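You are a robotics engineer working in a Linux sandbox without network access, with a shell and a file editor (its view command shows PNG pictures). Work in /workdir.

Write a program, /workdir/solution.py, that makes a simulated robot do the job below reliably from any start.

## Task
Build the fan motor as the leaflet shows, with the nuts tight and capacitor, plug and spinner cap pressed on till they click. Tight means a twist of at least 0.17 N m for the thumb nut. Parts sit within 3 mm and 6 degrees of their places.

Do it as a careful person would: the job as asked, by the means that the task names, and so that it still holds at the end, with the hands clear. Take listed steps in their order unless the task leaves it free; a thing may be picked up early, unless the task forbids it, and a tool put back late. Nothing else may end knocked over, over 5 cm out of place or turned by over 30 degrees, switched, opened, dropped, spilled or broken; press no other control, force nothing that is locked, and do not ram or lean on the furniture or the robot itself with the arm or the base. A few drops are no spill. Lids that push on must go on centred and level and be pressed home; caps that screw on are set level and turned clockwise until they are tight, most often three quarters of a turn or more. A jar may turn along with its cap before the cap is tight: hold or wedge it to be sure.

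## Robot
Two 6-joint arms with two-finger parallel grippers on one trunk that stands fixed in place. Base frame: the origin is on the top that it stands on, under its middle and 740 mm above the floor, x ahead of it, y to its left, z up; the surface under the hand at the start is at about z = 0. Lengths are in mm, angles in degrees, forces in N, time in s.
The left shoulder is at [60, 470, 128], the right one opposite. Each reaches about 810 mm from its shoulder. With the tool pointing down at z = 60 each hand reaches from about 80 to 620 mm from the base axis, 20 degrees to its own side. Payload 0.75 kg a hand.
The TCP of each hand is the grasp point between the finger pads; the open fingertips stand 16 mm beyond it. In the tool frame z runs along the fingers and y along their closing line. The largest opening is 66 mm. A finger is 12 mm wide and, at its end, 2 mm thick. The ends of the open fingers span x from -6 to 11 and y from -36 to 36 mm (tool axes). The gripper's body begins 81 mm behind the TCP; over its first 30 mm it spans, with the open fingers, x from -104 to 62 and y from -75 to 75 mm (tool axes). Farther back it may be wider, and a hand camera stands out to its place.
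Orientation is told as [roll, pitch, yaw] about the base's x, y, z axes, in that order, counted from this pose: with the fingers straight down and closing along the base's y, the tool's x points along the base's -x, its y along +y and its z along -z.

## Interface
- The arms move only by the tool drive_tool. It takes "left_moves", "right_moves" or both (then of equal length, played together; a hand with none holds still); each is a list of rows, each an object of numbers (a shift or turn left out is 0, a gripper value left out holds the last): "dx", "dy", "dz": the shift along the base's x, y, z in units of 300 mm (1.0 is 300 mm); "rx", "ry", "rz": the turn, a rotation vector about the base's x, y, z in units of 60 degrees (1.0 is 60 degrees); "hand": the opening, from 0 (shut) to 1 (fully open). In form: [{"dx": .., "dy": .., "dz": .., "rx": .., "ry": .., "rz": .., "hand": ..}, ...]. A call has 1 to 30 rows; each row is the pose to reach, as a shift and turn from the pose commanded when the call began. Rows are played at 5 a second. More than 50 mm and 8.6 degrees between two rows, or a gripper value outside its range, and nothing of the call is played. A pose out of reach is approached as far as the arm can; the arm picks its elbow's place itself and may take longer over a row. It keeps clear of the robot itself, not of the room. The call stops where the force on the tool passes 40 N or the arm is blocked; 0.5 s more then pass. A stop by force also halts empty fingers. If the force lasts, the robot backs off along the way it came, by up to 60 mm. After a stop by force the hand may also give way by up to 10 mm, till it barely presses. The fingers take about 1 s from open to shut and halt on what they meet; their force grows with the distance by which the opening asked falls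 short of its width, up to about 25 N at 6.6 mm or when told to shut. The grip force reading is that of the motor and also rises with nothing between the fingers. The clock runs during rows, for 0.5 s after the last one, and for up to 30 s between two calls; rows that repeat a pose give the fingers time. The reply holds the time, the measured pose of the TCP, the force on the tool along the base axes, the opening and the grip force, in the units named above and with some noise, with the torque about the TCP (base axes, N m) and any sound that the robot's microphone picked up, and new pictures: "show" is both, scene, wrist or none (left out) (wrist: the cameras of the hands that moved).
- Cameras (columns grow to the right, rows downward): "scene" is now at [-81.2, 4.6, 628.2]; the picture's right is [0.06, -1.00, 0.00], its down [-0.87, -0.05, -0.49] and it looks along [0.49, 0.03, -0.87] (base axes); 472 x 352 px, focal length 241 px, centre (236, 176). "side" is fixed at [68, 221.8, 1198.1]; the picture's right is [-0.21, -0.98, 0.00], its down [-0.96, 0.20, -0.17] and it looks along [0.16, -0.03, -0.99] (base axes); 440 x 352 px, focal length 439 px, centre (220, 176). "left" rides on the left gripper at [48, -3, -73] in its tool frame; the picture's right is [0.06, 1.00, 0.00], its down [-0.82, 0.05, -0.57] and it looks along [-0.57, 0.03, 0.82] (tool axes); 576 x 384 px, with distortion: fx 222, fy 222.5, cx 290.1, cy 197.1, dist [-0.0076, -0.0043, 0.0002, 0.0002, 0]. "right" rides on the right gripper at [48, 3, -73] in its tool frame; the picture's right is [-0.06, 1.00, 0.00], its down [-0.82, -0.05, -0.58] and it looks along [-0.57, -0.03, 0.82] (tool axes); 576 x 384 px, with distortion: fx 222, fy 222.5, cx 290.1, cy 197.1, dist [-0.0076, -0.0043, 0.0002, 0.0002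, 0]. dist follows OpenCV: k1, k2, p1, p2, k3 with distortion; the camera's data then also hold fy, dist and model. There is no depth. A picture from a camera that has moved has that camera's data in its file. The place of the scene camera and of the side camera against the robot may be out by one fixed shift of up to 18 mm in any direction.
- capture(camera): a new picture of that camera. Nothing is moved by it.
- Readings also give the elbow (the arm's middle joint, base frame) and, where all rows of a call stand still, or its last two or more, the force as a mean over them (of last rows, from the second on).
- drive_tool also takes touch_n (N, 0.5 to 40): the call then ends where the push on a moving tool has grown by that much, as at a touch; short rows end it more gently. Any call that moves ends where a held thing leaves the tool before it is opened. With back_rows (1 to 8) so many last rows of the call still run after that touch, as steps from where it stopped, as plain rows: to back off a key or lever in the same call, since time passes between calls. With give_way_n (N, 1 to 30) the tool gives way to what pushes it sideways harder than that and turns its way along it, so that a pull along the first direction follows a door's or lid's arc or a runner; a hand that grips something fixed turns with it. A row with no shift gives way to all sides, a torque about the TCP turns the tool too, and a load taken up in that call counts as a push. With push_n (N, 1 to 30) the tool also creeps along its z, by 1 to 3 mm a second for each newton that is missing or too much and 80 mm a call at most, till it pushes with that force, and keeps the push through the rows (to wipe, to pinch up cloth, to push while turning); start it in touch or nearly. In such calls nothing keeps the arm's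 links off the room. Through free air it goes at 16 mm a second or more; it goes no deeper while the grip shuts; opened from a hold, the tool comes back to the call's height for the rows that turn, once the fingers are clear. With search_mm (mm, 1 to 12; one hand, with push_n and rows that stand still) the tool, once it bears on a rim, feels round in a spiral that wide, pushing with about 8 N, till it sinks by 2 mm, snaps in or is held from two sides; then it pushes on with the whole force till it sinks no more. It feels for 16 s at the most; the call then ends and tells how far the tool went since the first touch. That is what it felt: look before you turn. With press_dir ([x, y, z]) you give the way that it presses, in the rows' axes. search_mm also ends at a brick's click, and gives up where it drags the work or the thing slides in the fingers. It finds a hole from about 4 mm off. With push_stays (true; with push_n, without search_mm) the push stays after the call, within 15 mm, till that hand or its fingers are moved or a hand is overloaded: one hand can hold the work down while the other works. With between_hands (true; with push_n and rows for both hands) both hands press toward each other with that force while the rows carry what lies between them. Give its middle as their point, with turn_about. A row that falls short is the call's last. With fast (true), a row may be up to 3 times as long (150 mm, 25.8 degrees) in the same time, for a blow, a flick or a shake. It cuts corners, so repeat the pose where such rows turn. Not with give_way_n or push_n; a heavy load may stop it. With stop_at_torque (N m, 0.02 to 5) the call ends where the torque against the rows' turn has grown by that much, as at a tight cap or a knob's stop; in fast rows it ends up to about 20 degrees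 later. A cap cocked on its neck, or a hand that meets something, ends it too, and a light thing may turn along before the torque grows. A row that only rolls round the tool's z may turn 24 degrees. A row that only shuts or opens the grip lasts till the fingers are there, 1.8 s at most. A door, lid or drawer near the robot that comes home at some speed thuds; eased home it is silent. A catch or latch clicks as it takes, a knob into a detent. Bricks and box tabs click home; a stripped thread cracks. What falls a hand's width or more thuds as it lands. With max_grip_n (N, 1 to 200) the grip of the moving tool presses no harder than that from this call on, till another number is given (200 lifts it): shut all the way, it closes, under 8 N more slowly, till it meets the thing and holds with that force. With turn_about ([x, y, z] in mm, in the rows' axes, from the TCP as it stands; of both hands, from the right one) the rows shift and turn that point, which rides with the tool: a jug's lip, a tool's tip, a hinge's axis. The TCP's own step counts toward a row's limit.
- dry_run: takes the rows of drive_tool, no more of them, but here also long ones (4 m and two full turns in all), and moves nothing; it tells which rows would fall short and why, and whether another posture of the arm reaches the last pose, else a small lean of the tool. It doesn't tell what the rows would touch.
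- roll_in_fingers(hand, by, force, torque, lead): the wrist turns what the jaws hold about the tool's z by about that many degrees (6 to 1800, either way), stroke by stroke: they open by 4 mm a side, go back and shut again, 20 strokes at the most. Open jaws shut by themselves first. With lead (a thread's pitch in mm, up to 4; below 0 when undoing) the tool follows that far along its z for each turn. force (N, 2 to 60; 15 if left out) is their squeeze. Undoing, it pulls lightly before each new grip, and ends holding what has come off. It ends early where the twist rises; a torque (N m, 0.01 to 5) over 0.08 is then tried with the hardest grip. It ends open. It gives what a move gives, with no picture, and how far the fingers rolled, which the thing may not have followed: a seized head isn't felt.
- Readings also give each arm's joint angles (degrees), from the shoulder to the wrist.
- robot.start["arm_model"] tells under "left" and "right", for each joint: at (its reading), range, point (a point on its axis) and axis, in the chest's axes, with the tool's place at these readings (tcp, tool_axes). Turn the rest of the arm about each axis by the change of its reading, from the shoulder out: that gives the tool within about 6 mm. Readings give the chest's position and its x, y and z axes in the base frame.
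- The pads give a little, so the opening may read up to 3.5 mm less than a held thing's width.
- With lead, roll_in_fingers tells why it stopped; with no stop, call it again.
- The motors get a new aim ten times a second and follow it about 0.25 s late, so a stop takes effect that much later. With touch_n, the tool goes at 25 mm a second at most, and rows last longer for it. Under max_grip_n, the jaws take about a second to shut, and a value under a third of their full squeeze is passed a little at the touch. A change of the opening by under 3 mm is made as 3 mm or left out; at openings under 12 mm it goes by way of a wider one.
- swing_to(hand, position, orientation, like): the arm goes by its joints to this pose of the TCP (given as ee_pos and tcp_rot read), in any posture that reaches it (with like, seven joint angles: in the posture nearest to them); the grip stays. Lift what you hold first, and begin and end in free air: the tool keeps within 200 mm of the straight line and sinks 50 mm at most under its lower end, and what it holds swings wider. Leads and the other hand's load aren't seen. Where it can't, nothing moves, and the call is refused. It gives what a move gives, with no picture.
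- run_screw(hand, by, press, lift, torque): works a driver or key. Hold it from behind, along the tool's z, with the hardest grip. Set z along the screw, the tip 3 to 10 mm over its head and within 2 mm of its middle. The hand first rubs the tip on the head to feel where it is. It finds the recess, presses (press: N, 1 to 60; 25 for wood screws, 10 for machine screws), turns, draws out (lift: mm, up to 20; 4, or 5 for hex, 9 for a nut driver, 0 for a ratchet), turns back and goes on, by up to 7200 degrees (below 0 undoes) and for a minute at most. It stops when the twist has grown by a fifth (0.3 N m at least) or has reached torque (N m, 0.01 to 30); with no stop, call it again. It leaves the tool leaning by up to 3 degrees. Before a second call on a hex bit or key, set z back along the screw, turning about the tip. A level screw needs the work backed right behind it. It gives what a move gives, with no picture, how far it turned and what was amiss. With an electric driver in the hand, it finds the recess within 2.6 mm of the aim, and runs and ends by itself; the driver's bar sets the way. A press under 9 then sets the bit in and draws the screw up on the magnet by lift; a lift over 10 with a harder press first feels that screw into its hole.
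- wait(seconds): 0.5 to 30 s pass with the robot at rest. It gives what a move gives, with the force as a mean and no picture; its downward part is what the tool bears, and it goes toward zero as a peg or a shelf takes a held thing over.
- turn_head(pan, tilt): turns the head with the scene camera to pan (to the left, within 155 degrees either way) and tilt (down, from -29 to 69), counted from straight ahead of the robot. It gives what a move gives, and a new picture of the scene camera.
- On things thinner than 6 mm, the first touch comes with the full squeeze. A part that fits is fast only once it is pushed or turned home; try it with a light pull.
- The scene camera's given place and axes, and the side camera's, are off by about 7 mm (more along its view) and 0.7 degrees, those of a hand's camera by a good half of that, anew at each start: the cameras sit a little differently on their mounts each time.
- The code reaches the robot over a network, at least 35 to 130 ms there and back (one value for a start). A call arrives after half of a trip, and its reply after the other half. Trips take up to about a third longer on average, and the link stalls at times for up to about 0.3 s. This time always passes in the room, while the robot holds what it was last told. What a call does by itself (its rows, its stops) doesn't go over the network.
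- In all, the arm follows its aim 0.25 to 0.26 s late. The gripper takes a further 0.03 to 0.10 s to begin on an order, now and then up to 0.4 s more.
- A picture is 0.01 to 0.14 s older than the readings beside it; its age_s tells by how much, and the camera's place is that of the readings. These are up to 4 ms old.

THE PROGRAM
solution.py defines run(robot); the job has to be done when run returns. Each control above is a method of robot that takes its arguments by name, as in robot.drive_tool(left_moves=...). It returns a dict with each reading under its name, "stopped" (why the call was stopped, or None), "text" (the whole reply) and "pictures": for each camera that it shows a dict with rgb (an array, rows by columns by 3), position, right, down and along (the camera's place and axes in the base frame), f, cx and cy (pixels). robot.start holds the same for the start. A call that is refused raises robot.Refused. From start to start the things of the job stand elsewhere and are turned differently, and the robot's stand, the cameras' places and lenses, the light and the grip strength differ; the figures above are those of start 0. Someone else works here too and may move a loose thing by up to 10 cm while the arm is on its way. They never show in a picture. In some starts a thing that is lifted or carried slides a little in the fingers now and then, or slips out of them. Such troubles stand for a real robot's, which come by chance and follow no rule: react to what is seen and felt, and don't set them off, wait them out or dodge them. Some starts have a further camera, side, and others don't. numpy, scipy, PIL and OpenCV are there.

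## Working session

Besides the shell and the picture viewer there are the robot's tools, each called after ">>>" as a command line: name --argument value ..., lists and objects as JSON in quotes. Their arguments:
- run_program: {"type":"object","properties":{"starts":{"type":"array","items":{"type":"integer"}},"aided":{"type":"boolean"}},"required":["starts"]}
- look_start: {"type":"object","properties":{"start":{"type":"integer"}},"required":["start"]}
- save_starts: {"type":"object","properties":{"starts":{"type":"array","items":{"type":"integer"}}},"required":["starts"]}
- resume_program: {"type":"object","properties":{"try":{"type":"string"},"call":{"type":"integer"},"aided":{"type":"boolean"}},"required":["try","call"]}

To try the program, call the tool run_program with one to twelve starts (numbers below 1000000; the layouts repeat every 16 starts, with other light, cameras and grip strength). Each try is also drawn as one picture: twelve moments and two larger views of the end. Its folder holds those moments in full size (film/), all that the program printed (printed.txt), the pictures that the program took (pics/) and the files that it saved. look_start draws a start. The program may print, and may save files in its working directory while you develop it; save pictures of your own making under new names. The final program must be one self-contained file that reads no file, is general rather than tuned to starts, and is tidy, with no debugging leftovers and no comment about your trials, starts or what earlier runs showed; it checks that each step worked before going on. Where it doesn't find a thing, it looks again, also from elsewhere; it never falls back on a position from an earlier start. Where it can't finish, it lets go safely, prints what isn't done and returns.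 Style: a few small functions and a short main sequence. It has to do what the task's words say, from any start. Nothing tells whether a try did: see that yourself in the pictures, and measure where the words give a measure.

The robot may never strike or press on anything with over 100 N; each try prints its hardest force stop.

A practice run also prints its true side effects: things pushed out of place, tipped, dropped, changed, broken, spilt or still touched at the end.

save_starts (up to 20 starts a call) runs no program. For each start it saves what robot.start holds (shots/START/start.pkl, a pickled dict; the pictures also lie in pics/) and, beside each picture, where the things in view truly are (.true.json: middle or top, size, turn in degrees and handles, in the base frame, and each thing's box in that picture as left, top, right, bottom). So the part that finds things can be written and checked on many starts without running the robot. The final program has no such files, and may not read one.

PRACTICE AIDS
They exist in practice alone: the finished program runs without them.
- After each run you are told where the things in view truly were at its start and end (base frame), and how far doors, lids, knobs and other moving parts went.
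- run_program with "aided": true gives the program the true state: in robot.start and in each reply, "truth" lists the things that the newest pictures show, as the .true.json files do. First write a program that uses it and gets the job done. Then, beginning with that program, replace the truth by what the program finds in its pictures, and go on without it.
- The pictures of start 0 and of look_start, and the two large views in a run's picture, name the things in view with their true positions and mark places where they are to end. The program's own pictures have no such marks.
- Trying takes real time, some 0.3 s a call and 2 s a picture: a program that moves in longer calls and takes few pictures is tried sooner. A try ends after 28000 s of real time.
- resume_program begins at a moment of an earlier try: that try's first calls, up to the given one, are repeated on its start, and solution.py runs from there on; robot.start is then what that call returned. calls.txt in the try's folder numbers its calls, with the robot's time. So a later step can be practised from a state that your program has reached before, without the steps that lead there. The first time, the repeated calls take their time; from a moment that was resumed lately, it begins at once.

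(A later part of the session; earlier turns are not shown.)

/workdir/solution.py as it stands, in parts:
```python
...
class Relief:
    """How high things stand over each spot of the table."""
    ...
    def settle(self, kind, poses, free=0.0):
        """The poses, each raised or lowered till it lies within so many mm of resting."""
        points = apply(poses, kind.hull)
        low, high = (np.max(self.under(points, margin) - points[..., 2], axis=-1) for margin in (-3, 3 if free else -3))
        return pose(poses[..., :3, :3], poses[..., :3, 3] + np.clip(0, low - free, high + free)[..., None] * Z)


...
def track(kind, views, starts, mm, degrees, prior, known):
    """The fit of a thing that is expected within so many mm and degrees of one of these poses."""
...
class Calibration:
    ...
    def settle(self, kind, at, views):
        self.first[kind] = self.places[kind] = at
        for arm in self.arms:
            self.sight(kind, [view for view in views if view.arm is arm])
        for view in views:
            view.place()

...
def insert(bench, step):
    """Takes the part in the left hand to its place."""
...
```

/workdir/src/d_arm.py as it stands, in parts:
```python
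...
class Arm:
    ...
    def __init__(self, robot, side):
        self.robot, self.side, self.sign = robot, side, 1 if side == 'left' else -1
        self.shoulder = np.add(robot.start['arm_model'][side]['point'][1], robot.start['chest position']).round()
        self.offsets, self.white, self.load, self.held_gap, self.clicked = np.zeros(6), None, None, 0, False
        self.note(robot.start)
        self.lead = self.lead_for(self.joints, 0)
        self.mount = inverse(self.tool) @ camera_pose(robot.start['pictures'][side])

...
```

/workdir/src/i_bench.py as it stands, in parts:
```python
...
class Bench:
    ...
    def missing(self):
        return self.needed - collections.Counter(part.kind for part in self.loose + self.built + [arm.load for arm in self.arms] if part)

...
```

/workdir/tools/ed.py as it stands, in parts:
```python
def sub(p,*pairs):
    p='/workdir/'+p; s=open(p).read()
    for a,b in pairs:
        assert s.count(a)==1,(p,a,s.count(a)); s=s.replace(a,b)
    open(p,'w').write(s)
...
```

```bash
cd /workdir; cat src/i_bench.py src/j_handle.py
```

```text
# ---------------------------------------------------------------- the bench and what lies on it

def hand_pose(x, y, z, yaw=0, tilt=0):
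    return shift(x, y, z) @ turn(Z, yaw) @ turn(Y, -tilt) @ FINGERS_DOWN


PARKED = {'left': hand_pose(250, 420, 260, -20), 'right': hand_pose(250, -400, 260, 20)}
OVERVIEW = {
    'left': ((310, 170, 220, 0, 5), (310, 30, 210, 0, 10), (160, 20, 210, 0, 0), (240, 90, 210, -90, 10),
             (290, 230, 210, -90, 20), (330, 190, 210, -180, 0), (280, 90, 210, 80, 0), (150, 170, 220, 0, -10),
             (260, 340, 220, 0, -5), (330, 500, 220, 0, 0)),
    'right': ((320, -260, 220, 0, 5), (150, -220, 220, 0, -10), (300, -200, 210, -80, 0), (300, -60, 210, 0, 10),
              (230, 20, 210, 45, 25), (270, 30, 210, 85, 25), (320, -50, 210, 130, 15)),
}
TABLE = (30, -480), (640, 720)
LOOKS = np.array([turn(Y, tilt) @ FINGERS_DOWN @ shift(-8, 0, -away) for away in (85, 130, 190) for tilt in (0, 20, -20)])

# The paints that give some kinds away, and the inner and outer radius of the ring that these paints fill.
LARGE_KINDS = (((IMPELLER,), ('blue',), 0, 84), ((YOKE,), ('iron', 'black', 'grey'), 39, 54),
               ((SHIELD,), ('grey', 'steel', 'white'), 45, 54), ((ROTOR,), ('steel', 'grey', 'iron'), 0, 21))
SMALL_KINDS = (((RED_POLE,), ('red', 'copper'), 0, 12), ((YELLOW_POLE, NUT, SPACER), ('brass', 'yellow'), 0, 9),
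               ((BEARING, PLUG, CAP, CAPACITOR, COLLAR), ('white', 'grey', 'steel', 'black', 'iron'), 0, 15))


class Bench:
    """The two arms, and what is known of the table: fixed things, built-in parts, loose parts and other clutter."""

    def __init__(self, robot, needed):
        self.left, self.right = self.arms = Arm(robot, 'left'), Arm(robot, 'right')
        self.needed, self.working = collections.Counter(needed), self.left
        self.fixed, self.built, self.loose, self.clutter, self.bumps = {}, [], [], 160, 0

    def things(self, but=None):
        return [*self.fixed.items(), *[(part.kind, part.at) for part in self.built + self.loose if part is not but]]

    def near(self, spot, but=None):
        """The known things close enough to a spot to hide it or show behind it."""
        return [(kind, at) for kind, at in self.things(but) if np.linalg.norm((at[:3, 3] - spot)[:2]) < kind.radius + 70]

    def relief(self, but=None):
        return Relief([MAST] + self.things(but), self.clutter)

    def missing(self):
        return self.needed - collections.Counter(part.kind for part in self.loose + self.built + [arm.load for arm in self.arms] if part)

    def go(self, arm, goal, **options):
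        """Takes a hand to a pose over whatever is in the way, or may have been put there; the other hand makes room."""
        if arm is not self.working:
            self.go(self.working, PARKED[self.working.side])
            self.working = arm
        tallest = max(kind.corners[:, 2].max() for kind in [RED_POLE, *self.missing(), *[part.kind for part in self.loose]])
        if arm.drive(route(arm, goal, self.relief(), tallest + 25 + 50 * self.bumps), **options):
            self.bumps += 1
            arm.move(shift(z=30) @ arm.tool)
            raise Mishap('the hand met something on its way')

    def look(self, arm, goal, **options):
        self.go(arm, goal, show='wrist', **options)
        return seen_by(arm)

    def look_at(self, spot, views):
        """A close view of a spot, from another side than the views that there are."""
        relief, choices = self.relief(), []
        tools = shift(*spot[:2], 12) @ YAWS[:, None] @ LOOKS
        rays = apply(tools.reshape(-1, 4, 4), self.left.mount[:3, 3]) - (spot + 12 * Z)
        sight = spot + 12 * Z + rays[:, None] * np.linspace(0.15, 0.8, 14)[:, None]
        cost = np.linalg.norm(rays, axis=1) / 60 + 2 * np.any(relief.under(sight) > sight[..., 2].clip(70), axis=1)
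        cost += 3 * (relief.under(tools[..., :3, 3], 75) > tools[..., 2, 3] - 2 * TIP).ravel()
        for view in close_views(views, spot):
            cost += 3 * (1 - np.linalg.norm(unit(rays) - unit(view.at[:3, 3] - spot), axis=1) / 0.45).clip(0)
        for arm in self.arms:
            total = cost + costs(arm, tools @ shift(z=10), 66, relief).ravel() + 1.5 * (arm is not self.working)
            choices.append((total.min(), arm, tools.reshape(-1, 4, 4)[total.argmin()]))
        total, arm, tool = min(choices, key=lambda choice: choice[0])
        return [self.look(arm, tool, opening=66)] if np.isfinite(total) else []

    def look_closer(self, spots, views):
        """More views, till each spot shows in two close ones."""
        views, waiting = list(views), [spot for spot in spots for _ in range(2)]
        while waiting:
            arm = self.working
            spot = waiting.pop(np.argmin([np.linalg.norm(spot - arm.tool[:3, 3]) + 900 * (arm.sign * spot[1] < -40) for spot in waiting]))
            if len(close_views(views, spot)) < 2:
                views += self.look_at(spot, views)
        return views

    def survey(self):
        """Looks the whole table over and finds all parts."""
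        views = []
        for arm in self.arms[::-1]:
            views += [self.look(arm, hand_pose(*place), opening=66) for place in OVERVIEW[arm.side]]
            arm.white = np.median([view.table for view in views if view.arm is arm], axis=0)
        for view in views:
            view.table = view.table_colour(view.arm.white)
        if not self.fixed:
            self.fixed = Calibration(self.arms, views).places
        self.loose = []
        hints = Hints(views, self.things(), *TABLE)
        self.take_stock(hints, views, LARGE_KINDS)
        self.clutter = hints.heights()
        spots = list(itertools.islice(hints.spots(set(COLOURS) - {'table', 'wood', 'plate'}, 0, 12), 26))
        views = self.look_closer(spots, views)
        hints = Hints(views, self.things(), *TABLE)
        self.take_stock(hints, views, LARGE_KINDS + SMALL_KINDS)
        self.clutter = hints.heights()

    def search(self, spot):
        """Looks around a spot for the parts that have gone missing."""
        views = self.look_at(spot, [])
        low, high = np.maximum(spot[:2] - 150, TABLE[0]), np.minimum(spot[:2] + 150, TABLE[1])
        for around in ([], [spot + 85 * quarter[:3, 0] for quarter in QUARTERS]):
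            for place in around:
                views += self.look_at(place, views)
            hints = Hints(views, self.things(), low, high)
            views = self.look_closer(itertools.islice(hints.spots(self.missing_paints(), 0, 12), 2), views)
            self.take_stock(Hints(views, self.things(), low, high), views, LARGE_KINDS + SMALL_KINDS)
            if not self.missing():
                return

    def missing_paints(self):
        return {paint for kinds, paints, _, _ in LARGE_KINDS + SMALL_KINDS if set(kinds) & set(self.missing()) for paint in paints}

    def take_stock(self, hints, views, groups):
        """Adds the missing parts of these groups that the views show."""
        ground = Relief([*self.fixed.items(), *[(part.kind, part.at) for part in self.built]])
        for part in self.loose:
            hints.forget(part.kind, part.at)
        for kinds, *marks in groups:
            wanted, found = collections.Counter({kind: self.missing()[kind] for kind in kinds}), []
            for spot in itertools.islice(hints.spots(*marks), wanted.total() + 6):
                if not wanted - collections.Counter(part.kind for part in found if part.quality > 0.75):
                    break
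                part = recognise(kinds, views, spot, ground, self.near(spot))
                log('  spot', spot[:2], part.kind.name, 'q %.2f ev %.0f' % (part.quality, part.evidence), part.middle, 'tilt %.0f' % angle_between(part.at[:3, 2], Z))
                if part.quality > 0.42:
                    found.append(part)
                    hints.forget(part.kind, part.at) if part.quality > 0.7 else None
            for part in sorted(found, key=lambda part: -part.evidence):
                if self.missing()[part.kind] and all(np.linalg.norm(part.middle - other.middle) > 13 for other in self.loose):
                    self.loose.append(part)
                    hints.forget(part.kind, part.at)


def seen_by(arm):
    pictures = arm.reply['pictures'] or arm.robot.capture(camera=arm.side)['pictures']
    return View(arm, pictures[arm.side])


def close_views(views, spot):
    near = [view for view in views if np.linalg.norm(view.at[:3, 3] - spot) < 235 and view.shows(spot + 15 * DIRECTIONS[70::5]).all()]
    return best_views(near, spot, 15, 2) if near else []


# ---------------------------------------------------------------- picking up and putting down

PADS = np.array([3.25, 0, 12.0])


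def pick_costs(arm, kind, at, relief):
    """What it costs to take a part with each of its grips, and the pose, among those that look alike, to take it at."""
    grips = GRIPS[kind]
    table = costs(arm, (at @ kind.alike)[:, None] @ grips.holds, grips.widths + SPARE_OPENING, relief)
    return table.min(axis=0) + grips.costs, at @ kind.alike[table.argmin(axis=0)]


def put_costs(bench, arm, kind, holds, widths, relief, near):
    """What it costs to set a part down for the left hand from each of these holds, and the best pose for each.
    It is laid down only where it can't be stood up, and so that it can be stood up next."""
    rests, upright = resting(kind)
    spots, extra = free_spots({arm, bench.left}, relief, np.linalg.norm(apply(rests[0], kind.hull)[:, :2], axis=1).max(), near)
    places = (spots[:, None] @ YAWS).reshape(-1, 1, 4, 4) @ rests
    onward = np.zeros(places.shape[:2]) + extra.repeat(len(YAWS))[:, None]
    grips = GRIPS[kind]
    halfway = np.abs(grips.leans - 45) < 8
    for number in np.flatnonzero(~upright):
        tools = places[:, number, None] @ grips.holds[halfway]
        table = [costs(other, tools, grips.widths[halfway] + SPARE_OPENING, relief) for other in bench.arms]
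        lying = relief.settle(kind, places[:, number])[:, 2, 3] - places[:, number, 2, 3] < 0.5
        onward[:, number] += np.where(lying, 5 + np.min(table, axis=(0, 2), initial=np.inf), np.inf)
    places, onward = places[np.isfinite(onward)], onward[np.isfinite(onward)]
    table = costs(arm, places[:, None] @ holds, widths + SPARE_OPENING, relief) + onward[:, None]
    return table.min(axis=0), places[table.argmin(axis=0)]


def refit(bench, part, view):
    """Updates a loose part from a close view; a part that doesn't show there is lost."""
    mm, degrees = (1, 3) if part.leans else (0.3, 0.5)
    prior = stiffness((3, 3, mm), (degrees, degrees, 6), lever=part.middle - part.at[:3, 3])
    seen = track(part.kind, view, part.at, prior, bench.near(part.middle, part))
    log('   refit', part.kind.name, 'q %.2f' % seen.quality, np.array(DBG[-2:])[:, 2].astype(float), difference(seen.at, part.at) * DEG)
    dump(view, [(part.kind, seen.at)], 'refit')
    if seen.quality < 0.42:
        bench.loose.remove(part)
        raise Mishap(f'the {part.kind.name} is no longer where it was', part.middle)
    part.at = seen.at


def check_hold(arm, view):
    """Measures how the part lies in the fingers, where it may have swung or slid."""
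    load = arm.load
    expected = view.tool @ load.at
    prior = stiffness((1.5, 0.4, 1), (3, 5, 1.5), view.tool, apply(view.tool, PADS) - expected[:3, 3])
    starts = [view.tool @ shift(*PADS + slide * Z) @ turn(Y, swing) @ shift(*-PADS) @ load.at
              for slide, swing in ((0, 0), (0, -8), (0, 8), (3, 0))]
    fits = [fit(load.kind, [view], expected, prior, view.hand[:2], start=at, masked=False) for at in starts]
    fitted = fits[np.argmax([fitted.share + 0.02 * (fitted is fits[0]) for fitted in fits])]
    log('   hold', load.kind.name, 'gap %.1f len %.0f' % (arm.gap, fitted.length), np.array([f.share for f in fits]), difference(inverse(view.tool) @ fitted.at, load.at) * DEG)
    dump(view, [(load.kind, fitted.at)], 'hold')
    load.at = inverse(view.tool) @ fitted.at


def pick(bench, arm, part, hold, width):
    """Takes a loose part, with the tool at a pose given in the part's axes, and lifts it."""
    opening = roomy(arm, part.at @ hold, width + np.array([SPARE_OPENING, 15, 22]), bench.relief(but=part))
    for _ in range(3):
        before = part.middle
        refit(bench, part, bench.look(arm, part.at @ hold @ shift(z=-APPROACH), opening=opening))
        if np.linalg.norm(part.middle - before) < 4:
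            break
    goal = part.at @ hold
    if not arm.feel(goal):
        arm.trim(goal, PADS, 0.8)
    log('   at grip', difference(inverse(goal) @ arm.tool, np.eye(4)) * DEG, 'push', arm.push)
    if np.linalg.norm((arm.tool - goal)[:3, 3]) < 4:
        arm.grip(0)
    log('   gripped gap %.1f (width %.1f) force %.1f' % (arm.gap, width, arm.reply[arm.side + '_finger_force']))
    if not -5 < arm.gap - width < 2:
        let_go(arm, opening)
        bench.loose.remove(part)
        raise Mishap(f'the fingers missed the {part.kind.name}', part.middle)
    bench.loose.remove(part)
    at = inverse(arm.tool) @ part.at
    arm.load, arm.held_gap, arm.fetched_from = Part(part.kind, shift(y=-apply(at @ hold, PADS)[1]) @ at), arm.gap, part.at
    arm.move(shift(z=35) @ arm.tool, speed=60, show='wrist')
    check_hold(arm, seen_by(arm))


def let_go(arm, opening):
    """Opens the hand and draws it back; gives the view from there."""
    arm.load = None
    arm.grip(opening)
    arm.move(arm.tool @ shift(z=-APPROACH), speed=70, show='wrist')
    return seen_by(arm)


def put_down(bench, arm):
    """Sets the part in a hand down on a free spot that the left hand reaches, or else where it came from."""
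    load, width, relief = arm.load, arm.gap + 2, bench.relief()
    cost, places = put_costs(bench, arm, load.kind, inverse(load.at)[None], width, relief, arm.tool[:3, 3] * [1, 1, 0])
    place = places[0] if np.isfinite(cost[0]) else arm.fetched_from
    log('  put', load.kind.name, 'cost', cost, 'at', place[:3, 3], 'axis', place[:3, 2])
    check_hold(arm, bench.look(arm, shift(z=18) @ place @ inverse(load.at)))
    goal = place @ inverse(load.at)
    arm.move(shift(z=5) @ goal, speed=50)
    arm.feel(shift(z=-5) @ goal, 6, 12)
    log('   down', difference(arm.tool @ load.at, place) * DEG, 'push', arm.push)
    part = Part(load.kind, shift(*(arm.tool @ load.at - place)[:2, 3]) @ place)
    bench.loose.append(part)
    refit(bench, part, let_go(arm, roomy(arm, goal, width + np.array([SPARE_OPENING, 15, 22]), relief)))


def fetch(bench, kind, place, lean):
    """Gets a part into the left hand, held so that it can go to its place with the hand leaning no more than so
    many degrees. A part that is out of reach or lies on its side is first set down nearer or upright."""
    grips, left = GRIPS[kind], bench.left
    fitting = costs(left, (place @ kind.alike)[:, None] @ grips.holds, grips.widths + 7, bench.relief()).min(axis=0)
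    fitting = np.where(grips.leans <= lean, fitting + grips.leans / 12, np.inf)
    log(' fitting', fitting.min(), grips.leans[fitting.argmin()], grips.widths[fitting.argmin()], grips.costs[fitting.argmin()])
    if not np.isfinite(fitting.min()):
        raise Unfinished(f'the hand has no room to fit the {kind.name}')
    for _ in range(4):
        plans = []
        for part in [part for part in bench.loose if part.kind is kind]:
            relief = bench.relief(but=part)
            picking, poses = pick_costs(left, kind, part.at, relief)
            total = picking + fitting - fitting.min()
            plans.append((total.min(), True, left, part, poses[total.argmin()], total.argmin()))
            for arm in bench.arms if total.min() > 3 else ():
                picking, poses = pick_costs(arm, kind, part.at, relief)
                some = np.argsort(picking)[:min(40, np.isfinite(picking).sum())]
                if len(some):
                    near = part.middle * [1, 1, 0]
                    total = 3 + picking[some] + put_costs(bench, arm, kind, grips.holds[some], grips.widths[some], relief, near)[0]
                    plans.append((total.min(), False, arm, part, poses[some[total.argmin()]], some[total.argmin()]))
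        if not plans:
            raise Mishap(f'no {kind.name} is known')
        cost, direct, arm, part, at, grip = min(plans, key=lambda plan: plan[0])
        log(' plan', kind.name, part.middle, 'direct' if direct else 'move', arm.side, 'cost %.1f lean %.0f width %.0f tool tilt %.0f' % (cost, grips.leans[grip], grips.widths[grip], angle_between((at @ grips.holds[grip])[:3, 2], -Z)), np.array([p[0] for p in plans]))
        if not np.isfinite(cost):
            raise Unfinished(f'the hand has no room to take the {kind.name}')
        part.at = at
        pick(bench, arm, part, grips.holds[grip], grips.widths[grip])
        if direct:
            return
        put_down(bench, arm)
    raise Mishap(f'the {kind.name} could not be brought within reach')
```

```bash
cd /workdir; cat src/k_build.py exp/e9.py tools/devlog.py tools/mk.sh tools/sl.sh tools/dm.py tools/ed.py
```

```text
# ---------------------------------------------------------------- building

# A step gives the part, its place on the base, the built-in part that guides it, how far above its place it meets
# the rims that it has to pass, and how far the hand may lean.
Step = collections.namedtuple('Step', 'kind place guide rims lean', defaults=(15,))
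STEPS = [
    Step(BEARING, shift(z=24.1), None, (2,)),
    Step(YOKE, shift(z=40.1), None, (67.9,)),
    *[Step(kind, turn(Z, angle) @ shift(32.6, 0, 28.6), YOKE, (37.5, 26.1), 8)
      for kind, angle in ((RED_POLE, 90), (RED_POLE, 270), (YELLOW_POLE, 0), (YELLOW_POLE, 180))],
    Step(ROTOR, shift(z=24.1), BEARING, (42, 9)),
    Step(SPACER, shift(z=69.1), ROTOR, (97, 47.6)),
    Step(BEARING, shift(z=83.1), ROTOR, (83, 33.6)),
    Step(SHIELD, shift(z=66.1), None, (41.9, 4)),
    *[Step(NUT, quarter @ shift(STUD, STUD, 97.2), None, (10.8,), 0) for quarter in QUARTERS],
    Step(PLUG, shift(0, 85, 24.1), None, (9,), 8),
    Step(CAPACITOR, shift(0, -85, 24.1), None, (8.5,), 8),
    Step(COLLAR, shift(z=116.7), ROTOR, (49.4,)),
    Step(IMPELLER, shift(z=126.7), ROTOR, (39.4,)),
    Step(CAP, shift(z=152.2), ROTOR, (13.9,), 8),
]
AROUND = [np.eye(4)] + [shift(*point) for point in np.r_[ring(0.8, 0, 4)[[0, 2, 1, 3]], ring(1.6, 0, 6)]]


def drift(bench, view):
    """The small move that takes the motor from where it is kept to where this view shows it."""
    base = bench.fixed[BASE]
    others = [(kind, at) for kind, at in view.hand + bench.near(base[:3, 3]) if kind is not BASE]
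    fitted = fit(BASE, [view], base, stiffness(1.2, 0.3, lever=view.at[:3, 3] - base[:3, 3]), others)
    log('   base share %.2f len %.0f' % (fitted.share, fitted.length), difference(fitted.at, base) * DEG)
    dump(view, [(BASE, fitted.at)], 'base', others)
    return fitted.at @ inverse(base)


def beside(bench, part, view, moved):
    """What may hide a built-in part in a view that shows the motor moved by so much."""
    return view.hand + [(kind, moved @ at) for kind, at in bench.near(part.middle, part)]


def place_of(bench, step):
    """Where a step's part belongs, going by how its guide sits."""
    guide = next((part for part in bench.built if part.kind is step.guide), None)
    if not guide:
        return bench.fixed[BASE] @ step.place
    nominal = bench.fixed[BASE] @ next(other.place for other in STEPS if other.kind is step.guide)
    leaning = onto(Z, guide.at[:3, 2]) if step.guide is ROTOR else np.eye(4)
    foot = np.r_[guide.at[:2, 3], nominal[2, 3]]
    return shift(*foot) @ leaning @ shift(*-nominal[:3, 3]) @ bench.fixed[BASE] @ step.place


def over(arm, place, height):
    """The tool's pose that has the part in the hand so far above a place."""
    return place @ shift(z=height) @ inverse(arm.load.at)


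def height_over(arm, place):
    return (inverse(place) @ arm.tool @ arm.load.at)[2, 3]


def aim(bench, step):
    """Brings the part in the left hand over its place, and gives that place as the hand's camera has it."""
    arm, place, height = bench.left, place_of(bench, step), max(step.rims[0], 78 * (step.kind is SHIELD)) + 12
    for _ in range(3):
        goal = over(arm, place, height)
        view = bench.look(arm, goal)
        check_hold(arm, view)
        moved = drift(bench, view)
        for guide in [part for part in bench.built if part.kind is step.guide is not BEARING]:
            prior = stiffness(0.3, (1.5, 1.5, 0.5) if guide.kind is ROTOR else 0.4)
            seen = fit(guide.kind, [view], moved @ guide.at, prior, beside(bench, guide, view, moved))
            log('   guide', guide.kind.name, 'share %.2f len %.0f' % (seen.share, seen.length), difference(seen.at, moved @ guide.at) * DEG)
            dump(view, [(guide.kind, seen.at)], 'guide', beside(bench, guide, view, moved))
            guide.at = inverse(moved) @ seen.at
        place = moved @ place_of(bench, step)
        if np.linalg.norm((over(arm, place, height) - goal)[:3, 3]) < 2:
            break
    return place


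def pass_rim(arm, place, rim):
    """Lowers the part in the hand past a rim, trying spots around the aim. Gives the place that let it in."""
    for number, around in enumerate(AROUND):
        ready = arm.chain(arm.dipped(arm.solve(over(arm, place @ around, rim))[0], -2.5))[0]
        if not number and arm.feel(ready) and height_over(arm, place) > rim + 4:
            break
        arm.trim(ready, arm.load.at[:3, 3], 0.3)
        log('  over rim', rim, difference(inverse(place) @ arm.tool @ arm.load.at, np.eye(4)) * DEG)
        arm.drive([arm.dipped(arm.joints, height_over(arm, place) - rim + 4)], 10, True, touch_n=8)
        log('  dipped %.1f' % (height_over(arm, place) - rim), difference(inverse(place) @ arm.tool @ arm.load.at, np.eye(4)) * DEG, 'push', arm.push)
        if height_over(arm, place) < rim - 1.7 or rim < 3:
            return place @ around
    return None


def press(arm, place):
    """Pushes the part in the hand home, harder each time, till it clicks."""
    for force in (14, 22, 30, 32):
        if not arm.clicked:
            arm.move(over(arm, place, -9), speed=8, touching=True, touch_n=force)
            log('  pressed', force, difference(inverse(place) @ arm.tool @ arm.load.at, np.eye(4)) * DEG, 'push', arm.push, arm.clicked, [line for line in arm.reply['text'].split('\n') if 'sound' in line or 'click' in line])
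    return arm.clicked


def free_rolls(bench, joints):
    """The ends of the widest range over which the left hand can roll from these joint angles."""
    arm, rolls = bench.left, np.arange(-165, 166, 15)
    tools = np.array([arm.chain(joints + ROLL * (roll - joints[5]))[0] for roll in rolls])
    free = np.isfinite(costs(arm, tools, 30, bench.relief()))
    best = max((list(group) for _, group in itertools.groupby(range(len(rolls)), free.__getitem__)),
               key=lambda group: free[group].sum())
    return rolls[best[0]], rolls[best[-1]]


def screw_on(bench, place):
    """Turns the nut in the left hand down its stud, stroke by stroke and with a light grip, then tightens it."""
    arm, width = bench.left, bench.left.gap
    centred = arm.solve(place @ shift(z=9.3 + TIP) @ FINGERS_DOWN)[0]
    low, high = free_rolls(bench, centred)
    start = centred + ROLL * (high - centred[5])
    arm.load, seated = None, False
    log('  rolls', low, high, 'from', arm.joints[5])
    for _ in range(3000 // max(high - low, 60) + 4):
        end = arm.dipped(arm.joints, 1) + ROLL * (min(low, arm.joints[5]) - arm.joints[5])
        if seated:
            arm.grip(0)
            stopped = arm.drive([arm.joints - ROLL * min(high - low, 60)], touching=True, stop_at_torque=0.25)
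            log('  tighten', stopped, arm.joints[5], arm.reply['left_wrist_torque'], 'gap', arm.gap, [line for line in arm.reply['text'].split('\n') if 'sound' in line or 'crack' in line])
            if stopped:
                return True
            seated = False
        else:
            arm.grip(width - 1.5)
            seated = arm.drive([end], touching=True, fast=True, stop_at_torque=0.08)
            log('  stroke', seated, '%.0f' % arm.joints[5], (inverse(place) @ arm.tool)[:3, 3], arm.reply['left_wrist_torque'], 'gap', arm.gap, arm.reply['left_finger_force'], 'push', arm.push)
        arm.grip(width + 10)
        arm.drive([start], fast=True)
        arm.trim(arm.chain(start)[0], 12 * Z, 0.8)
    return False


def insert(bench, step):
    """Takes the part in the left hand to its place and fastens it there."""
    arm, kind, relief = bench.left, step.kind, bench.relief()
    tools = place_of(bench, step) @ kind.alike @ inverse(arm.load.at)
    spare = arm.solve(shift(z=step.rims[0] + 15) @ tools)[1]
    awkward = costs(arm, tools, arm.gap + 8, relief).clip(0, 50) + (10 - spare).clip(0) / 5 + 20 * tools[:, 2, 2]
    arm.load.at = arm.load.at @ inverse(kind.alike[awkward.argmin()])
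    aimed_at = place = aim(bench, step)
    opening, arm.clicked = roomy(arm, over(arm, place, 0), arm.gap + np.array([7, 11, 16]), relief), False
    for rim in step.rims:
        place = pass_rim(arm, place, rim)
        if place is None:
            arm.move(over(arm, aimed_at, step.rims[0] + 15), speed=40)
            raise Mishap(f'the {kind.name} would not go in')
    arm.feel(over(arm, place, -3))
    height = height_over(arm, place)
    log('  seated', difference(inverse(place) @ arm.tool @ arm.load.at, np.eye(4)) * DEG, 'push', arm.push)
    fast = screw_on(bench, aimed_at) if kind is NUT else press(arm, place) if kind in (PLUG, CAPACITOR, CAP) else True
    view = let_go(arm, opening)
    moved, part = drift(bench, view), Part(kind, place_of(bench, step))
    others = beside(bench, part, view, moved)
    tight = track(kind, view, moved @ part.at, stiffness((1, 1, 0.3), 1), others, 1, 1)
    free = track(kind, view, moved @ part.at, stiffness(3, 5), others)
    dump(view, [(kind, tight.at)], 'built', others)
    nominal = inverse(moved @ bench.fixed[BASE] @ step.place)
    log(' RESULT', kind.name, fast, 'height %.1f' % height, 'tight q %.2f' % tight.quality, difference(nominal @ tight.at, np.eye(4)) * DEG, 'free q %.2f' % free.quality, difference(nominal @ free.at, np.eye(4)) * DEG)
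    part.at = inverse(moved) @ tight.at
    bench.built.append(part)
NEEDED = [s.kind for s in STEPS]
def run(robot):
    r = Logged(robot); bench = Bench(r, NEEDED); t = _time.process_time()
    bench.survey()
    for p in bench.loose: log(p.kind.name, p.middle, 'q %.2f' % p.quality, 'tilt %.0f' % angle_between(p.at[:3, 2], Z))
    checkpoint(bench, 'survey')
    steps(r, bench, ORDER(robot), t)
def steps(r, bench, order, t):
    for n in order:
        step = STEPS[n]; log('STEP', n, step.kind.name, 'cpu %.0f' % (_time.process_time() - t)); spot = None
        for attempt in range(3):
            try:
                if spot is not None:
                    where, spot = spot, None; bench.search(where * [1, 1, 0])
                for arm in bench.arms:
                    if arm.load: put_down(bench, arm)
                fetch(bench, step.kind, place_of(bench, step), step.lean); insert(bench, step); checkpoint(bench, f's{n}'); break
            except Mishap as e: log('MISHAP', e); spot = e.spot
            except Unfinished as e:
                log('UNFINISHED', e); break
            except Exception:
                log('CRASH', _tb.format_exc()); return
    print('calls', r.n, 'cpu %.0f' % (_time.process_time() - t))
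def ORDER(robot): return {0: (0, 1, 6, 7, 9, 10, 14, 18)}[which(robot)]


# ---- dev only
import pickle as _pickle, time as _time, traceback as _tb, glob as _glob, os as _os
cv2.setNumThreads(1)
class Logged:
    def __init__(s, robot):
        global _R
        _R = s; s.r = robot; s.start = robot.start; s.Refused = robot.Refused; s.f = open('log.pkl', 'wb'); s.n = 0; s.t = robot.start.get('time_s', 0); s.dump('start', {}, robot.start)
    def dump(s, name, kw, o):
        o = dict(o); o['pictures'] = {k: {a: b for a, b in v.items() if a != 'rgb'} for k, v in o.get('pictures', {}).items()}
        _pickle.dump((name, kw, o), s.f); s.f.flush()
    def __getattr__(s, name):
        def call(**kw):
            o = getattr(s.r, name)(**kw); s.n += 1; s.dump(name, kw, o); s.t = o.get('time_s', s.t); s.last = o
            if o.get('stopped') and 'as much as was asked' not in o['stopped']: log('   STOP', o['stopped'][:170])
            return o
        return call
_LOG = open('dev.txt', 'w') if not globals().get('OFFLINE') else None
_R = None
def log(*a):
    print(*([f'[{_R.n} {_R.t:.0f}s]'] if _R else []), *a, file=_LOG, flush=True)
np.set_printoptions(precision=2, suppress=True, linewidth=220)
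DEG = np.array([1, 1, 1, 57.2958, 57.2958, 57.2958])
def _kinds(): return {k.name: k for k in globals().values() if isinstance(k, Kind)}
def state_of(bench):
    parts = lambda L: [(p.kind.name, p.at, p.quality, p.evidence) for p in L]
    return dict(arms=[{k: v for k, v in vars(a).items() if k not in ('robot', 'reply')} for a in bench.arms], working=bench.working.side,
                fixed={k.name: v for k, v in bench.fixed.items()}, built=parts(bench.built), loose=parts(bench.loose), clutter=np.uint16(bench.clutter))
def checkpoint(bench, tag, **more):
    import zlib
    open(f'cp_{_R.n}_{tag}.z', 'wb').write(zlib.compress(_pickle.dumps(dict(state_of(bench), t=_R.t, **more))))
def restored(robot, needed, path):
    import zlib
    d = _pickle.loads(zlib.decompress(open(path, 'rb').read())); K = _kinds(); b = Bench.__new__(Bench); b.needed = collections.Counter(needed); b.arms = []
    for v in d['arms']:
        a = Arm.__new__(Arm); vars(a).update(v); a.robot = robot; a.reply = dict(robot.start, pictures={}); b.arms.append(a)
    b.arms = tuple(b.arms); b.left, b.right = b.arms; b.working = b.left if d['working'] == 'left' else b.right
    b.fixed = {K[k]: v for k, v in d['fixed'].items()}; b.built, b.loose = ([Part(K[p[0]], *p[1:]) for p in d[k]] for k in ('built', 'loose')); b.clutter = np.float32(d['clutter'])
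    return b, d
_ND = [0]
def dump(view, items, tag, others=None):
    if _R is None: return
    _ND[0] += 1; s, a = items[0]; sc = 3 if s.radius < 40 else 2 if s.radius < 80 else 1.25
    im = cv2.resize(cv2.convertScaleAbs(view.image[..., ::-1], alpha=1.25), None, fx=sc, fy=sc, interpolation=cv2.INTER_CUBIC)
    idx = view.outline(s, a, view.hand[:2] if others is None else others, False)[0]; uv = (view.project(apply(a, s.points[idx])) + 0.5) * sc - 0.5
    for u, v in uv.clip(-99, 9999): cv2.circle(im, (int(u * 16), int(v * 16)), 7, (0, 255, 0), -1, cv2.LINE_AA, 4)
    c = np.median(uv, axis=0) if len(uv) else np.array([288, 192]) * sc
    im = np.ascontiguousarray(cv2.getRectSubPix(im, (400, 400), tuple(np.float64(c.round().clip(0, 2000) + .5)))[::-1, ::-1])
    cv2.putText(im, f'{_R.n} {tag} {s.name}', (4, 16), 0, .55, (255, 255, 255), 2); cv2.imwrite(f'd_{_ND[0]:03d}_{tag}.jpg', im)
_FP = {0: [340.1, 102.3], 1: [340.1, 100.8], 2: [342.8, 91.7], 4: [330.0, 128.9], 5: [353.8, 350.1], 6: [337.8, 108.3], 7: [308.3, 173.9], 8: [312.6, 167.1], 9: [311.7, 168.6], 10: [344.0, 86.4], 11: [345.8, 78.7], 12: [345.6, 235.8], 13: [342.3, 94.2], 14: [396.1, 470.5], 15: [339.5, 245.5]}
def which(robot): return min(_FP, key=lambda s: np.linalg.norm(np.subtract(_FP[s], robot.start["left_ee_pos"][:2])))
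#!/bin/bash
# usage: mk.sh exp/e4.py
cd /workdir; cat src/*.py tools/devlog.py $1 > solution.py
#!/bin/bash
# sl.sh RUN FROM TO : compact log
sed -n "/STEP $2 /,/STEP $3 /p" /workdir/runs/$1/dev.txt | grep -v "${4:-reach off\|base share\|fitting\|STOP stopped in row 2\|  hold \|spot}" | sed 's/stopped in row [0-9]* (\(left\|right\) hand): //; s/; the commanded.*measured one//; s/; the comm.*//; s/  */ /g; s/\[ /[/g' | cut -c1-${5:-170}
# dm.py RUN first last [tags] : montage of the dumped fits
import sys,glob,cv2,numpy as np,os
fs=[]
for spec in sys.argv[1:]:
    run,a,b,*tag=spec.split(':')
    fs+=[f for f in sorted(glob.glob(f'/workdir/runs/{run}/d_*.jpg')) if int(a)<=int(os.path.basename(f)[2:5])<=int(b) and (not tag or any(t in f.split('/')[-1] for t in tag))]
ims=[cv2.imread(f) for f in fs][:20]; n=5 if len(ims)>8 else 4
while len(ims)%n: ims.append(np.zeros_like(ims[0]))
im=np.vstack([np.hstack(ims[i:i+n]) for i in range(0,len(ims),n)]); cv2.imwrite('/workdir/view/a.png',im if n==4 else cv2.resize(im,None,fx=.85,fy=.85,interpolation=cv2.INTER_AREA))
def sub(p,*pairs):
    p='/workdir/'+p; s=open(p).read()
    for a,b in pairs:
        assert s.count(a)==1,(p,a,s.count(a)); s=s.replace(a,b)
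    open(p,'w').write(s)
def cut(p,a,b,new):
    p='/workdir/'+p; s=open(p).read(); assert s.count(a)==1,(p,a,s.count(a)); i=s.index(a); j=s.index(b,i+1) if b else len(s)
    open(p,'w').write(s[:i]+new+s[j:])
```

```bash
cd /workdir; python3 - <<'E'
import sys; sys.path.insert(0,'tools')
from ed import *
sub('exp/e9.py',("{0: (0, 1, 6, 7, 9, 10, 14, 18)}","{0: (0, 6, 7, 8, 18), 1: (1, 2, 3, 4), 6: (0, 6, 16, 17, 18), 8: (1, 9, 10, 11), 2: (14, 15, 0, 1), 9: (15, 14, 1, 9, 10)}"))
sub('src/d_arm.py',("        self.offsets, self.white, self.load, self.held_gap, self.clicked = np.zeros(6), None, None, 0, False\n",
"        self.offsets, self.white, self.clicked = np.zeros(6), None, False\n        self.load, self.held_gap, self.fetched_from = None, 0, None\n"))
sub('src/i_bench.py',("    def missing(self):","    def ground(self):\n        return Relief([*self.fixed.items(), *[(part.kind, part.at) for part in self.built]])\n\n    def missing(self):"),
("        ground = Relief([*self.fixed.items(), *[(part.kind, part.at) for part in self.built]])\n","        ground = self.ground()\n"))
sub('src/j_handle.py',("    mm, degrees = (1, 3) if part.leans else (0.3, 0.5)\n","    mm, degrees = (1, 3) if part.leans else (0.5, 0.5)\n    expected = bench.ground().settle(part.kind, part.at, 2 * part.leans)\n"),
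("seen = track(part.kind, view, part.at, prior,","seen = track(part.kind, view, expected, prior,"))
E
sed -i 's/reach off/trim off/' tools/sl.sh; tools/mk.sh exp/e9.py; python3 -m pyflakes solution.py 2>/dev/null | head; python3 -c "
import ast;ast.parse(open('/workdir/solution.py').read())"
```

```text
(no output)
```

>>> run_program --starts '[0,1,6,8,2,9]'

```text
start 0: the program ran to its end; ended at 850 s after 317 calls; force stops 0; side effects: none; picture: runs/011_start0/film.png
truly, at the start (base frame, mm): motor bearing middle [335.0, -163.0, 17.0], turned -141.0 degrees; stator yoke middle [187.0, 283.0, 13.0], turned 146.0 degrees; red wound pole middle [444.0, 149.0, 26.0], turned -32.0 degrees; yellow wound pole middle [318.0, -324.0, 26.0], turned -176.0 degrees; red wound pole middle [172.0, -84.0, 26.0], turned -23.0 degrees; yellow wound pole middle [159.0, 16.0, 26.0], turned 40.0 degrees; rotor middle [487.0, -215.0, 71.0], turned 118.0 degrees; brass spacer middle [252.0, 72.0, 17.0], turned 73.0 degrees; motor bearing middle [415.0, 72.0, 5.0], turned 11.0 degrees; front end shield middle [401.0, 283.0, 19.0], turned 63.0 degrees; drive collar middle [480.0, -298.0, 5.0], turned -21.0 degrees; fan impeller middle [407.0, 558.0, 13.0], turned 11.0 degrees; thumb nut middle [171.0, 77.0, 8.0], turned 36.0 degrees; thumb nut middle [249.0, 137.0, 18.0], turned 157.0 degrees; thumb nut middle [138.0, 135.0, 8.0], turned -25.0 degrees; thumb nut middle [203.0, 134.0, 8.0], turned 96.0 degrees
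truly, at the end (base frame, mm): motor bearing middle [318.0, 130.0, 29.0], turned -98.0 degrees; stator yoke middle [187.0, 283.0, 13.0], turned 146.0 degrees; red wound pole middle [444.0, 149.0, 26.0], turned -32.0 degrees; yellow wound pole middle [318.0, -324.0, 26.0], turned -176.0 degrees; red wound pole middle [172.0, -84.0, 26.0], turned -23.0 degrees; yellow wound pole middle [159.0, 16.0, 26.0], turned 40.0 degrees; rotor middle [318.0, 130.0, 95.0], turned 160.0 degrees; brass spacer middle [318.0, 130.0, 77.0], turned 91.0 degrees; motor bearing middle [318.0, 130.0, 89.0], turned -13.0 degrees; front end shield middle [401.0, 283.0, 19.0], turned 63.0 degrees; drive collar middle [480.0, -298.0, 5.0], turned -21.0 degrees; fan impeller middle [407.0, 558.0, 13.0], turned 11.0 degrees; thumb nut middle [171.0, 77.0, 8.0], turned 36.0 degrees; thumb nut middle [249.0, 137.0, 18.0], turned 157.0 degrees; thumb nut middle [138.0, 135.0, 8.0], turned -25.0 degrees; thumb nut middle [203.0, 134.0, 8.0], turned 96.0 degrees
calls 317 cpu 119

start 1: the program ran to its end; ended at 915 s after 451 calls; force stops 0; side effects: none; picture: runs/011_start1/film.png
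truly, at the start (base frame, mm): motor bearing middle [453.0, 52.0, 5.0], turned -93.0 degrees; stator yoke middle [159.0, 297.0, 13.0], turned -92.0 degrees; red wound pole middle [313.0, -189.0, 38.0], turned -152.0 degrees; yellow wound pole middle [450.0, -309.0, 26.0], turned 37.0 degrees; red wound pole middle [240.0, -20.0, 38.0], turned 100.0 degrees; yellow wound pole middle [162.0, -23.0, 26.0], turned 40.0 degrees; rotor middle [280.0, -322.0, 71.0], turned 124.0 degrees; brass spacer middle [381.0, -109.0, 19.0], turned 175.0 degrees; motor bearing middle [407.0, 155.0, 10.0], turned -31.0 degrees; front end shield middle [401.0, 288.0, 19.0], turned 72.0 degrees; drive collar middle [332.0, 17.0, 5.0], turned -173.0 degrees; fan impeller middle [341.0, 508.0, 13.0], turned -12.0 degrees; thumb nut middle [463.0, -95.0, 8.0], turned 78.0 degrees; thumb nut middle [160.0, 125.0, 8.0], turned 56.0 degrees; thumb nut middle [186.0, -175.0, 8.0], turned -20.0 degrees; thumb nut middle [163.0, -247.0, 8.0], turned -37.0 degrees
truly, at the end (base frame, mm): motor bearing middle [453.0, 52.0, 5.0], turned -93.0 degrees; stator yoke middle [318.0, 130.0, 53.0], turned -90.0 degrees; red wound pole middle [319.0, 97.0, 54.0], turned -90.0 degrees; yellow wound pole middle [450.0, -309.0, 26.0], turned 37.0 degrees; red wound pole middle [318.0, 163.0, 54.0], turned 90.0 degrees; yellow wound pole middle [351.0, 131.0, 54.0], turned 0.0 degrees; rotor middle [280.0, -322.0, 71.0], turned 124.0 degrees; brass spacer middle [381.0, -109.0, 19.0], turned 175.0 degrees; motor bearing middle [407.0, 155.0, 10.0], turned -31.0 degrees; front end shield middle [401.0, 288.0, 19.0], turned 72.0 degrees; drive collar middle [332.0, 17.0, 5.0], turned -173.0 degrees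; fan impeller middle [341.0, 508.0, 13.0], turned -12.0 degrees; thumb nut middle [463.0, -95.0, 8.0], turned 78.0 degrees; thumb nut middle [160.0, 125.0, 8.0], turned 56.0 degrees; thumb nut middle [186.0, -175.0, 8.0], turned -20.0 degrees; thumb nut middle [163.0, -247.0, 8.0], turned -37.0 degrees
calls 451 cpu 103

start 6: the program ran to its end; ended at 754 s after 343 calls; force stops 0; side effects: none; picture: runs/011_start6/film.png
truly, at the start (base frame, mm): motor bearing middle [226.0, 159.0, 5.0], turned 136.0 degrees; stator yoke middle [236.0, 325.0, 13.0], turned -143.0 degrees; red wound pole middle [501.0, -124.0, 26.0], turned -40.0 degrees; yellow wound pole middle [390.0, 31.0, 26.0], turned 53.0 degrees; red wound pole middle [357.0, -204.0, 38.0], turned -100.0 degrees; yellow wound pole middle [258.0, -93.0, 38.0], turned 3.0 degrees; rotor middle [426.0, -319.0, 71.0], turned -75.0 degrees; brass spacer middle [456.0, -150.0, 7.0], turned -79.0 degrees; motor bearing middle [411.0, 212.0, 5.0], turned 179.0 degrees; front end shield middle [386.0, 341.0, 19.0], turned -80.0 degrees; drive collar middle [81.0, -157.0, 5.0], turned 119.0 degrees; fan impeller middle [357.0, 550.0, 13.0], turned -16.0 degrees; thumb nut middle [377.0, -97.0, 20.0], turned 114.0 degrees; thumb nut middle [161.0, -37.0, 8.0], turned 101.0 degrees; thumb nut middle [281.0, -282.0, 20.0], turned 119.0 degrees; thumb nut middle [424.0, 99.0, 8.0], turned 45.0 degrees
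truly, at the end (base frame, mm): motor bearing middle [318.0, 130.0, 29.0], turned 162.0 degrees; stator yoke middle [236.0, 325.0, 13.0], turned -143.0 degrees; red wound pole middle [501.0, -124.0, 26.0], turned -40.0 degrees; yellow wound pole middle [390.0, 31.0, 26.0], turned 53.0 degrees; red wound pole middle [357.0, -204.0, 38.0], turned -100.0 degrees; yellow wound pole middle [258.0, -93.0, 38.0], turned 3.0 degrees; rotor middle [371.0, 108.0, 76.0], turned 20.0 degrees; brass spacer middle [456.0, -150.0, 7.0], turned -79.0 degrees; motor bearing middle [411.0, 212.0, 5.0], turned 179.0 degrees; front end shield middle [386.0, 341.0, 19.0], turned -80.0 degrees; drive collar middle [174.0, 128.0, 11.0], turned 98.0 degrees; fan impeller middle [310.0, 160.0, 64.0], turned -158.0 degrees; thumb nut middle [377.0, -97.0, 20.0], turned 114.0 degrees; thumb nut middle [161.0, -37.0, 8.0], turned 101.0 degrees; thumb nut middle [281.0, -282.0, 20.0], turned 119.0 degrees; fan capacitor middle [223.0, -188.0, 20.0], turned -177.0 degrees
calls 343 cpu 89

start 8: the program ran to its end; ended at 535 s after 168 calls; force stops 0; side effects: none; picture: runs/011_start8/film.png
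truly, at the start (base frame, mm): motor bearing middle [446.0, 87.0, 10.0], turned -175.0 degrees; stator yoke middle [246.0, 366.0, 13.0], turned -73.0 degrees; red wound pole middle [194.0, -51.0, 26.0], turned 128.0 degrees; yellow wound pole middle [187.0, -136.0, 26.0], turned 69.0 degrees; red wound pole middle [191.0, 23.0, 26.0], turned 133.0 degrees; yellow wound pole middle [539.0, -125.0, 14.0], turned -109.0 degrees; rotor middle [483.0, -155.0, 83.0], turned 174.0 degrees; brass spacer middle [512.0, 153.0, 7.0], turned -156.0 degrees; motor bearing middle [259.0, 156.0, 5.0], turned 22.0 degrees; front end shield middle [397.0, 374.0, 19.0], turned -116.0 degrees; drive collar middle [203.0, 169.0, 5.0], turned -25.0 degrees; fan impeller middle [309.0, 621.0, 13.0], turned -116.0 degrees; thumb nut middle [340.0, -62.0, 20.0], turned 50.0 degrees; thumb nut middle [330.0, -265.0, 8.0], turned 147.0 degrees; thumb nut middle [388.0, -247.0, 8.0], turned 1.0 degrees; thumb nut middle [416.0, 23.0, 20.0], turned -55.0 degrees
truly, at the end (base frame, mm): motor bearing middle [446.0, 87.0, 10.0], turned -175.0 degrees; stator yoke middle [369.0, 180.0, 53.0], turned -90.0 degrees; red wound pole middle [194.0, -51.0, 26.0], turned 128.0 degrees; yellow wound pole middle [187.0, -136.0, 26.0], turned 69.0 degrees; red wound pole middle [191.0, 23.0, 26.0], turned 133.0 degrees; yellow wound pole middle [539.0, -125.0, 14.0], turned -109.0 degrees; rotor middle [483.0, -155.0, 83.0], turned 174.0 degrees; brass spacer middle [512.0, 153.0, 7.0], turned -156.0 degrees; motor bearing middle [259.0, 156.0, 5.0], turned 22.0 degrees; front end shield middle [369.0, 180.0, 85.0], turned -180.0 degrees; drive collar middle [203.0, 169.0, 5.0], turned -25.0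 degrees; fan impeller middle [309.0, 621.0, 13.0], turned -116.0 degrees; thumb nut middle [340.0, -62.0, 20.0], turned 50.0 degrees; thumb nut middle [330.0, -265.0, 8.0], turned 147.0 degrees; thumb nut middle [388.0, -247.0, 8.0], turned 1.0 degrees; thumb nut middle [409.0, 222.0, 110.0], turned -134.0 degrees

start 2: the program ran to its end; ended at 1231 s after 562 calls; force stops 7, the hardest at 45 N; side effects: none; picture: runs/011_start2/film.png
truly, at the start (base frame, mm): motor bearing middle [115.0, -12.0, 5.0], turned -37.0 degrees; stator yoke middle [80.0, 277.0, 13.0], turned -37.0 degrees; red wound pole middle [138.0, 231.0, 14.0], turned 2.0 degrees; yellow wound pole middle [254.0, -242.0, 38.0], turned -19.0 degrees; red wound pole middle [286.0, -79.0, 38.0], turned 82.0 degrees; yellow wound pole middle [358.0, -270.0, 38.0], turned -81.0 degrees; rotor middle [114.0, -253.0, 71.0], turned 136.0 degrees; brass spacer middle [385.0, 67.0, 7.0], turned -124.0 degrees; motor bearing middle [335.0, 85.0, 15.0], turned 21.0 degrees; front end shield middle [287.0, 313.0, 19.0], turned 123.0 degrees; drive collar middle [58.0, 86.0, 5.0], turned 6.0 degrees; fan impeller middle [247.0, 515.0, 13.0], turned -110.0 degrees; thumb nut middle [307.0, -228.0, 20.0], turned 79.0 degrees; thumb nut middle [339.0, -361.0, 8.0], turned 168.0 degrees; thumb nut middle [84.0, -133.0, 8.0], turned 20.0 degrees; thumb nut middle [221.0, -343.0, 10.0], turned 45.0 degrees
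truly, at the end (base frame, mm): motor bearing middle [270.0, 79.0, 31.0], turned -166.0 degrees; stator yoke middle [268.0, 80.0, 53.0], turned -90.0 degrees; red wound pole middle [138.0, 231.0, 14.0], turned 2.0 degrees; yellow wound pole middle [255.0, -242.0, 38.0], turned -19.0 degrees; red wound pole middle [286.0, -79.0, 38.0], turned 82.0 degrees; yellow wound pole middle [358.0, -270.0, 38.0], turned -81.0 degrees; rotor middle [114.0, -253.0, 71.0], turned 136.0 degrees; brass spacer middle [385.0, 67.0, 7.0], turned -124.0 degrees; motor bearing middle [335.0, 85.0, 15.0], turned 21.0 degrees; front end shield middle [287.0, 313.0, 19.0], turned 123.0 degrees; drive collar middle [58.0, 86.0, 5.0], turned 6.0 degrees; fan impeller middle [247.0, 515.0, 13.0], turned -110.0 degrees; thumb nut middle [307.0, -228.0, 20.0], turned 79.0 degrees; thumb nut middle [339.0, -361.0, 8.0], turned 168.0 degrees; thumb nut middle [84.0, -133.0, 8.0], turned 20.0 degrees; thumb nut middle [221.0, -343.0, 10.0], turned 45.0 degrees
calls 562 cpu 139

start 9: the program ran to its end; ended at 576 s after 194 calls; force stops 0; side effects: none; picture: runs/011_start9/film.png
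truly, at the start (base frame, mm): motor bearing middle [136.0, 124.0, 5.0], turned -156.0 degrees; stator yoke middle [231.0, 319.0, 13.0], turned -96.0 degrees; red wound pole middle [175.0, -20.0, 38.0], turned 104.0 degrees; yellow wound pole middle [148.0, 75.0, 26.0], turned -1.0 degrees; red wound pole middle [411.0, 169.0, 26.0], turned 40.0 degrees; yellow wound pole middle [107.0, -286.0, 14.0], turned -112.0 degrees; rotor middle [98.0, -164.0, 71.0], turned 27.0 degrees; brass spacer middle [256.0, 101.0, 17.0], turned 51.0 degrees; motor bearing middle [206.0, 105.0, 5.0], turned 8.0 degrees; front end shield middle [371.0, 311.0, 19.0], turned -78.0 degrees; drive collar middle [453.0, -239.0, 5.0], turned -58.0 degrees; fan impeller middle [265.0, 537.0, 13.0], turned -118.0 degrees; thumb nut middle [491.0, -138.0, 8.0], turned 125.0 degrees; thumb nut middle [291.0, -89.0, 20.0], turned 122.0 degrees; thumb nut middle [357.0, -336.0, 8.0], turned -167.0 degrees; thumb nut middle [343.0, -235.0, 20.0], turned 152.0 degrees
truly, at the end (base frame, mm): motor bearing middle [136.0, 124.0, 5.0], turned -156.0 degrees; stator yoke middle [317.0, 130.0, 53.0], turned -90.0 degrees; red wound pole middle [175.0, -20.0, 38.0], turned 104.0 degrees; yellow wound pole middle [148.0, 75.0, 26.0], turned -1.0 degrees; red wound pole middle [411.0, 169.0, 26.0], turned 40.0 degrees; yellow wound pole middle [107.0, -286.0, 14.0], turned -112.0 degrees; rotor middle [98.0, -164.0, 71.0], turned 27.0 degrees; brass spacer middle [256.0, 101.0, 17.0], turned 51.0 degrees; motor bearing middle [206.0, 105.0, 5.0], turned 8.0 degrees; front end shield middle [318.0, 129.0, 85.0], turned -90.0 degrees; drive collar middle [453.0, -239.0, 5.0], turned -58.0 degrees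; fan impeller middle [265.0, 537.0, 13.0], turned -118.0 degrees; thumb nut middle [291.0, -89.0, 20.0], turned 122.0 degrees; thumb nut middle [357.0, -336.0, 8.0], turned -167.0 degrees; thumb nut middle [360.0, 172.0, 110.0], turned 39.0 degrees; fan capacitor middle [237.0, -127.0, 20.0], turned 122.0 degrees
```

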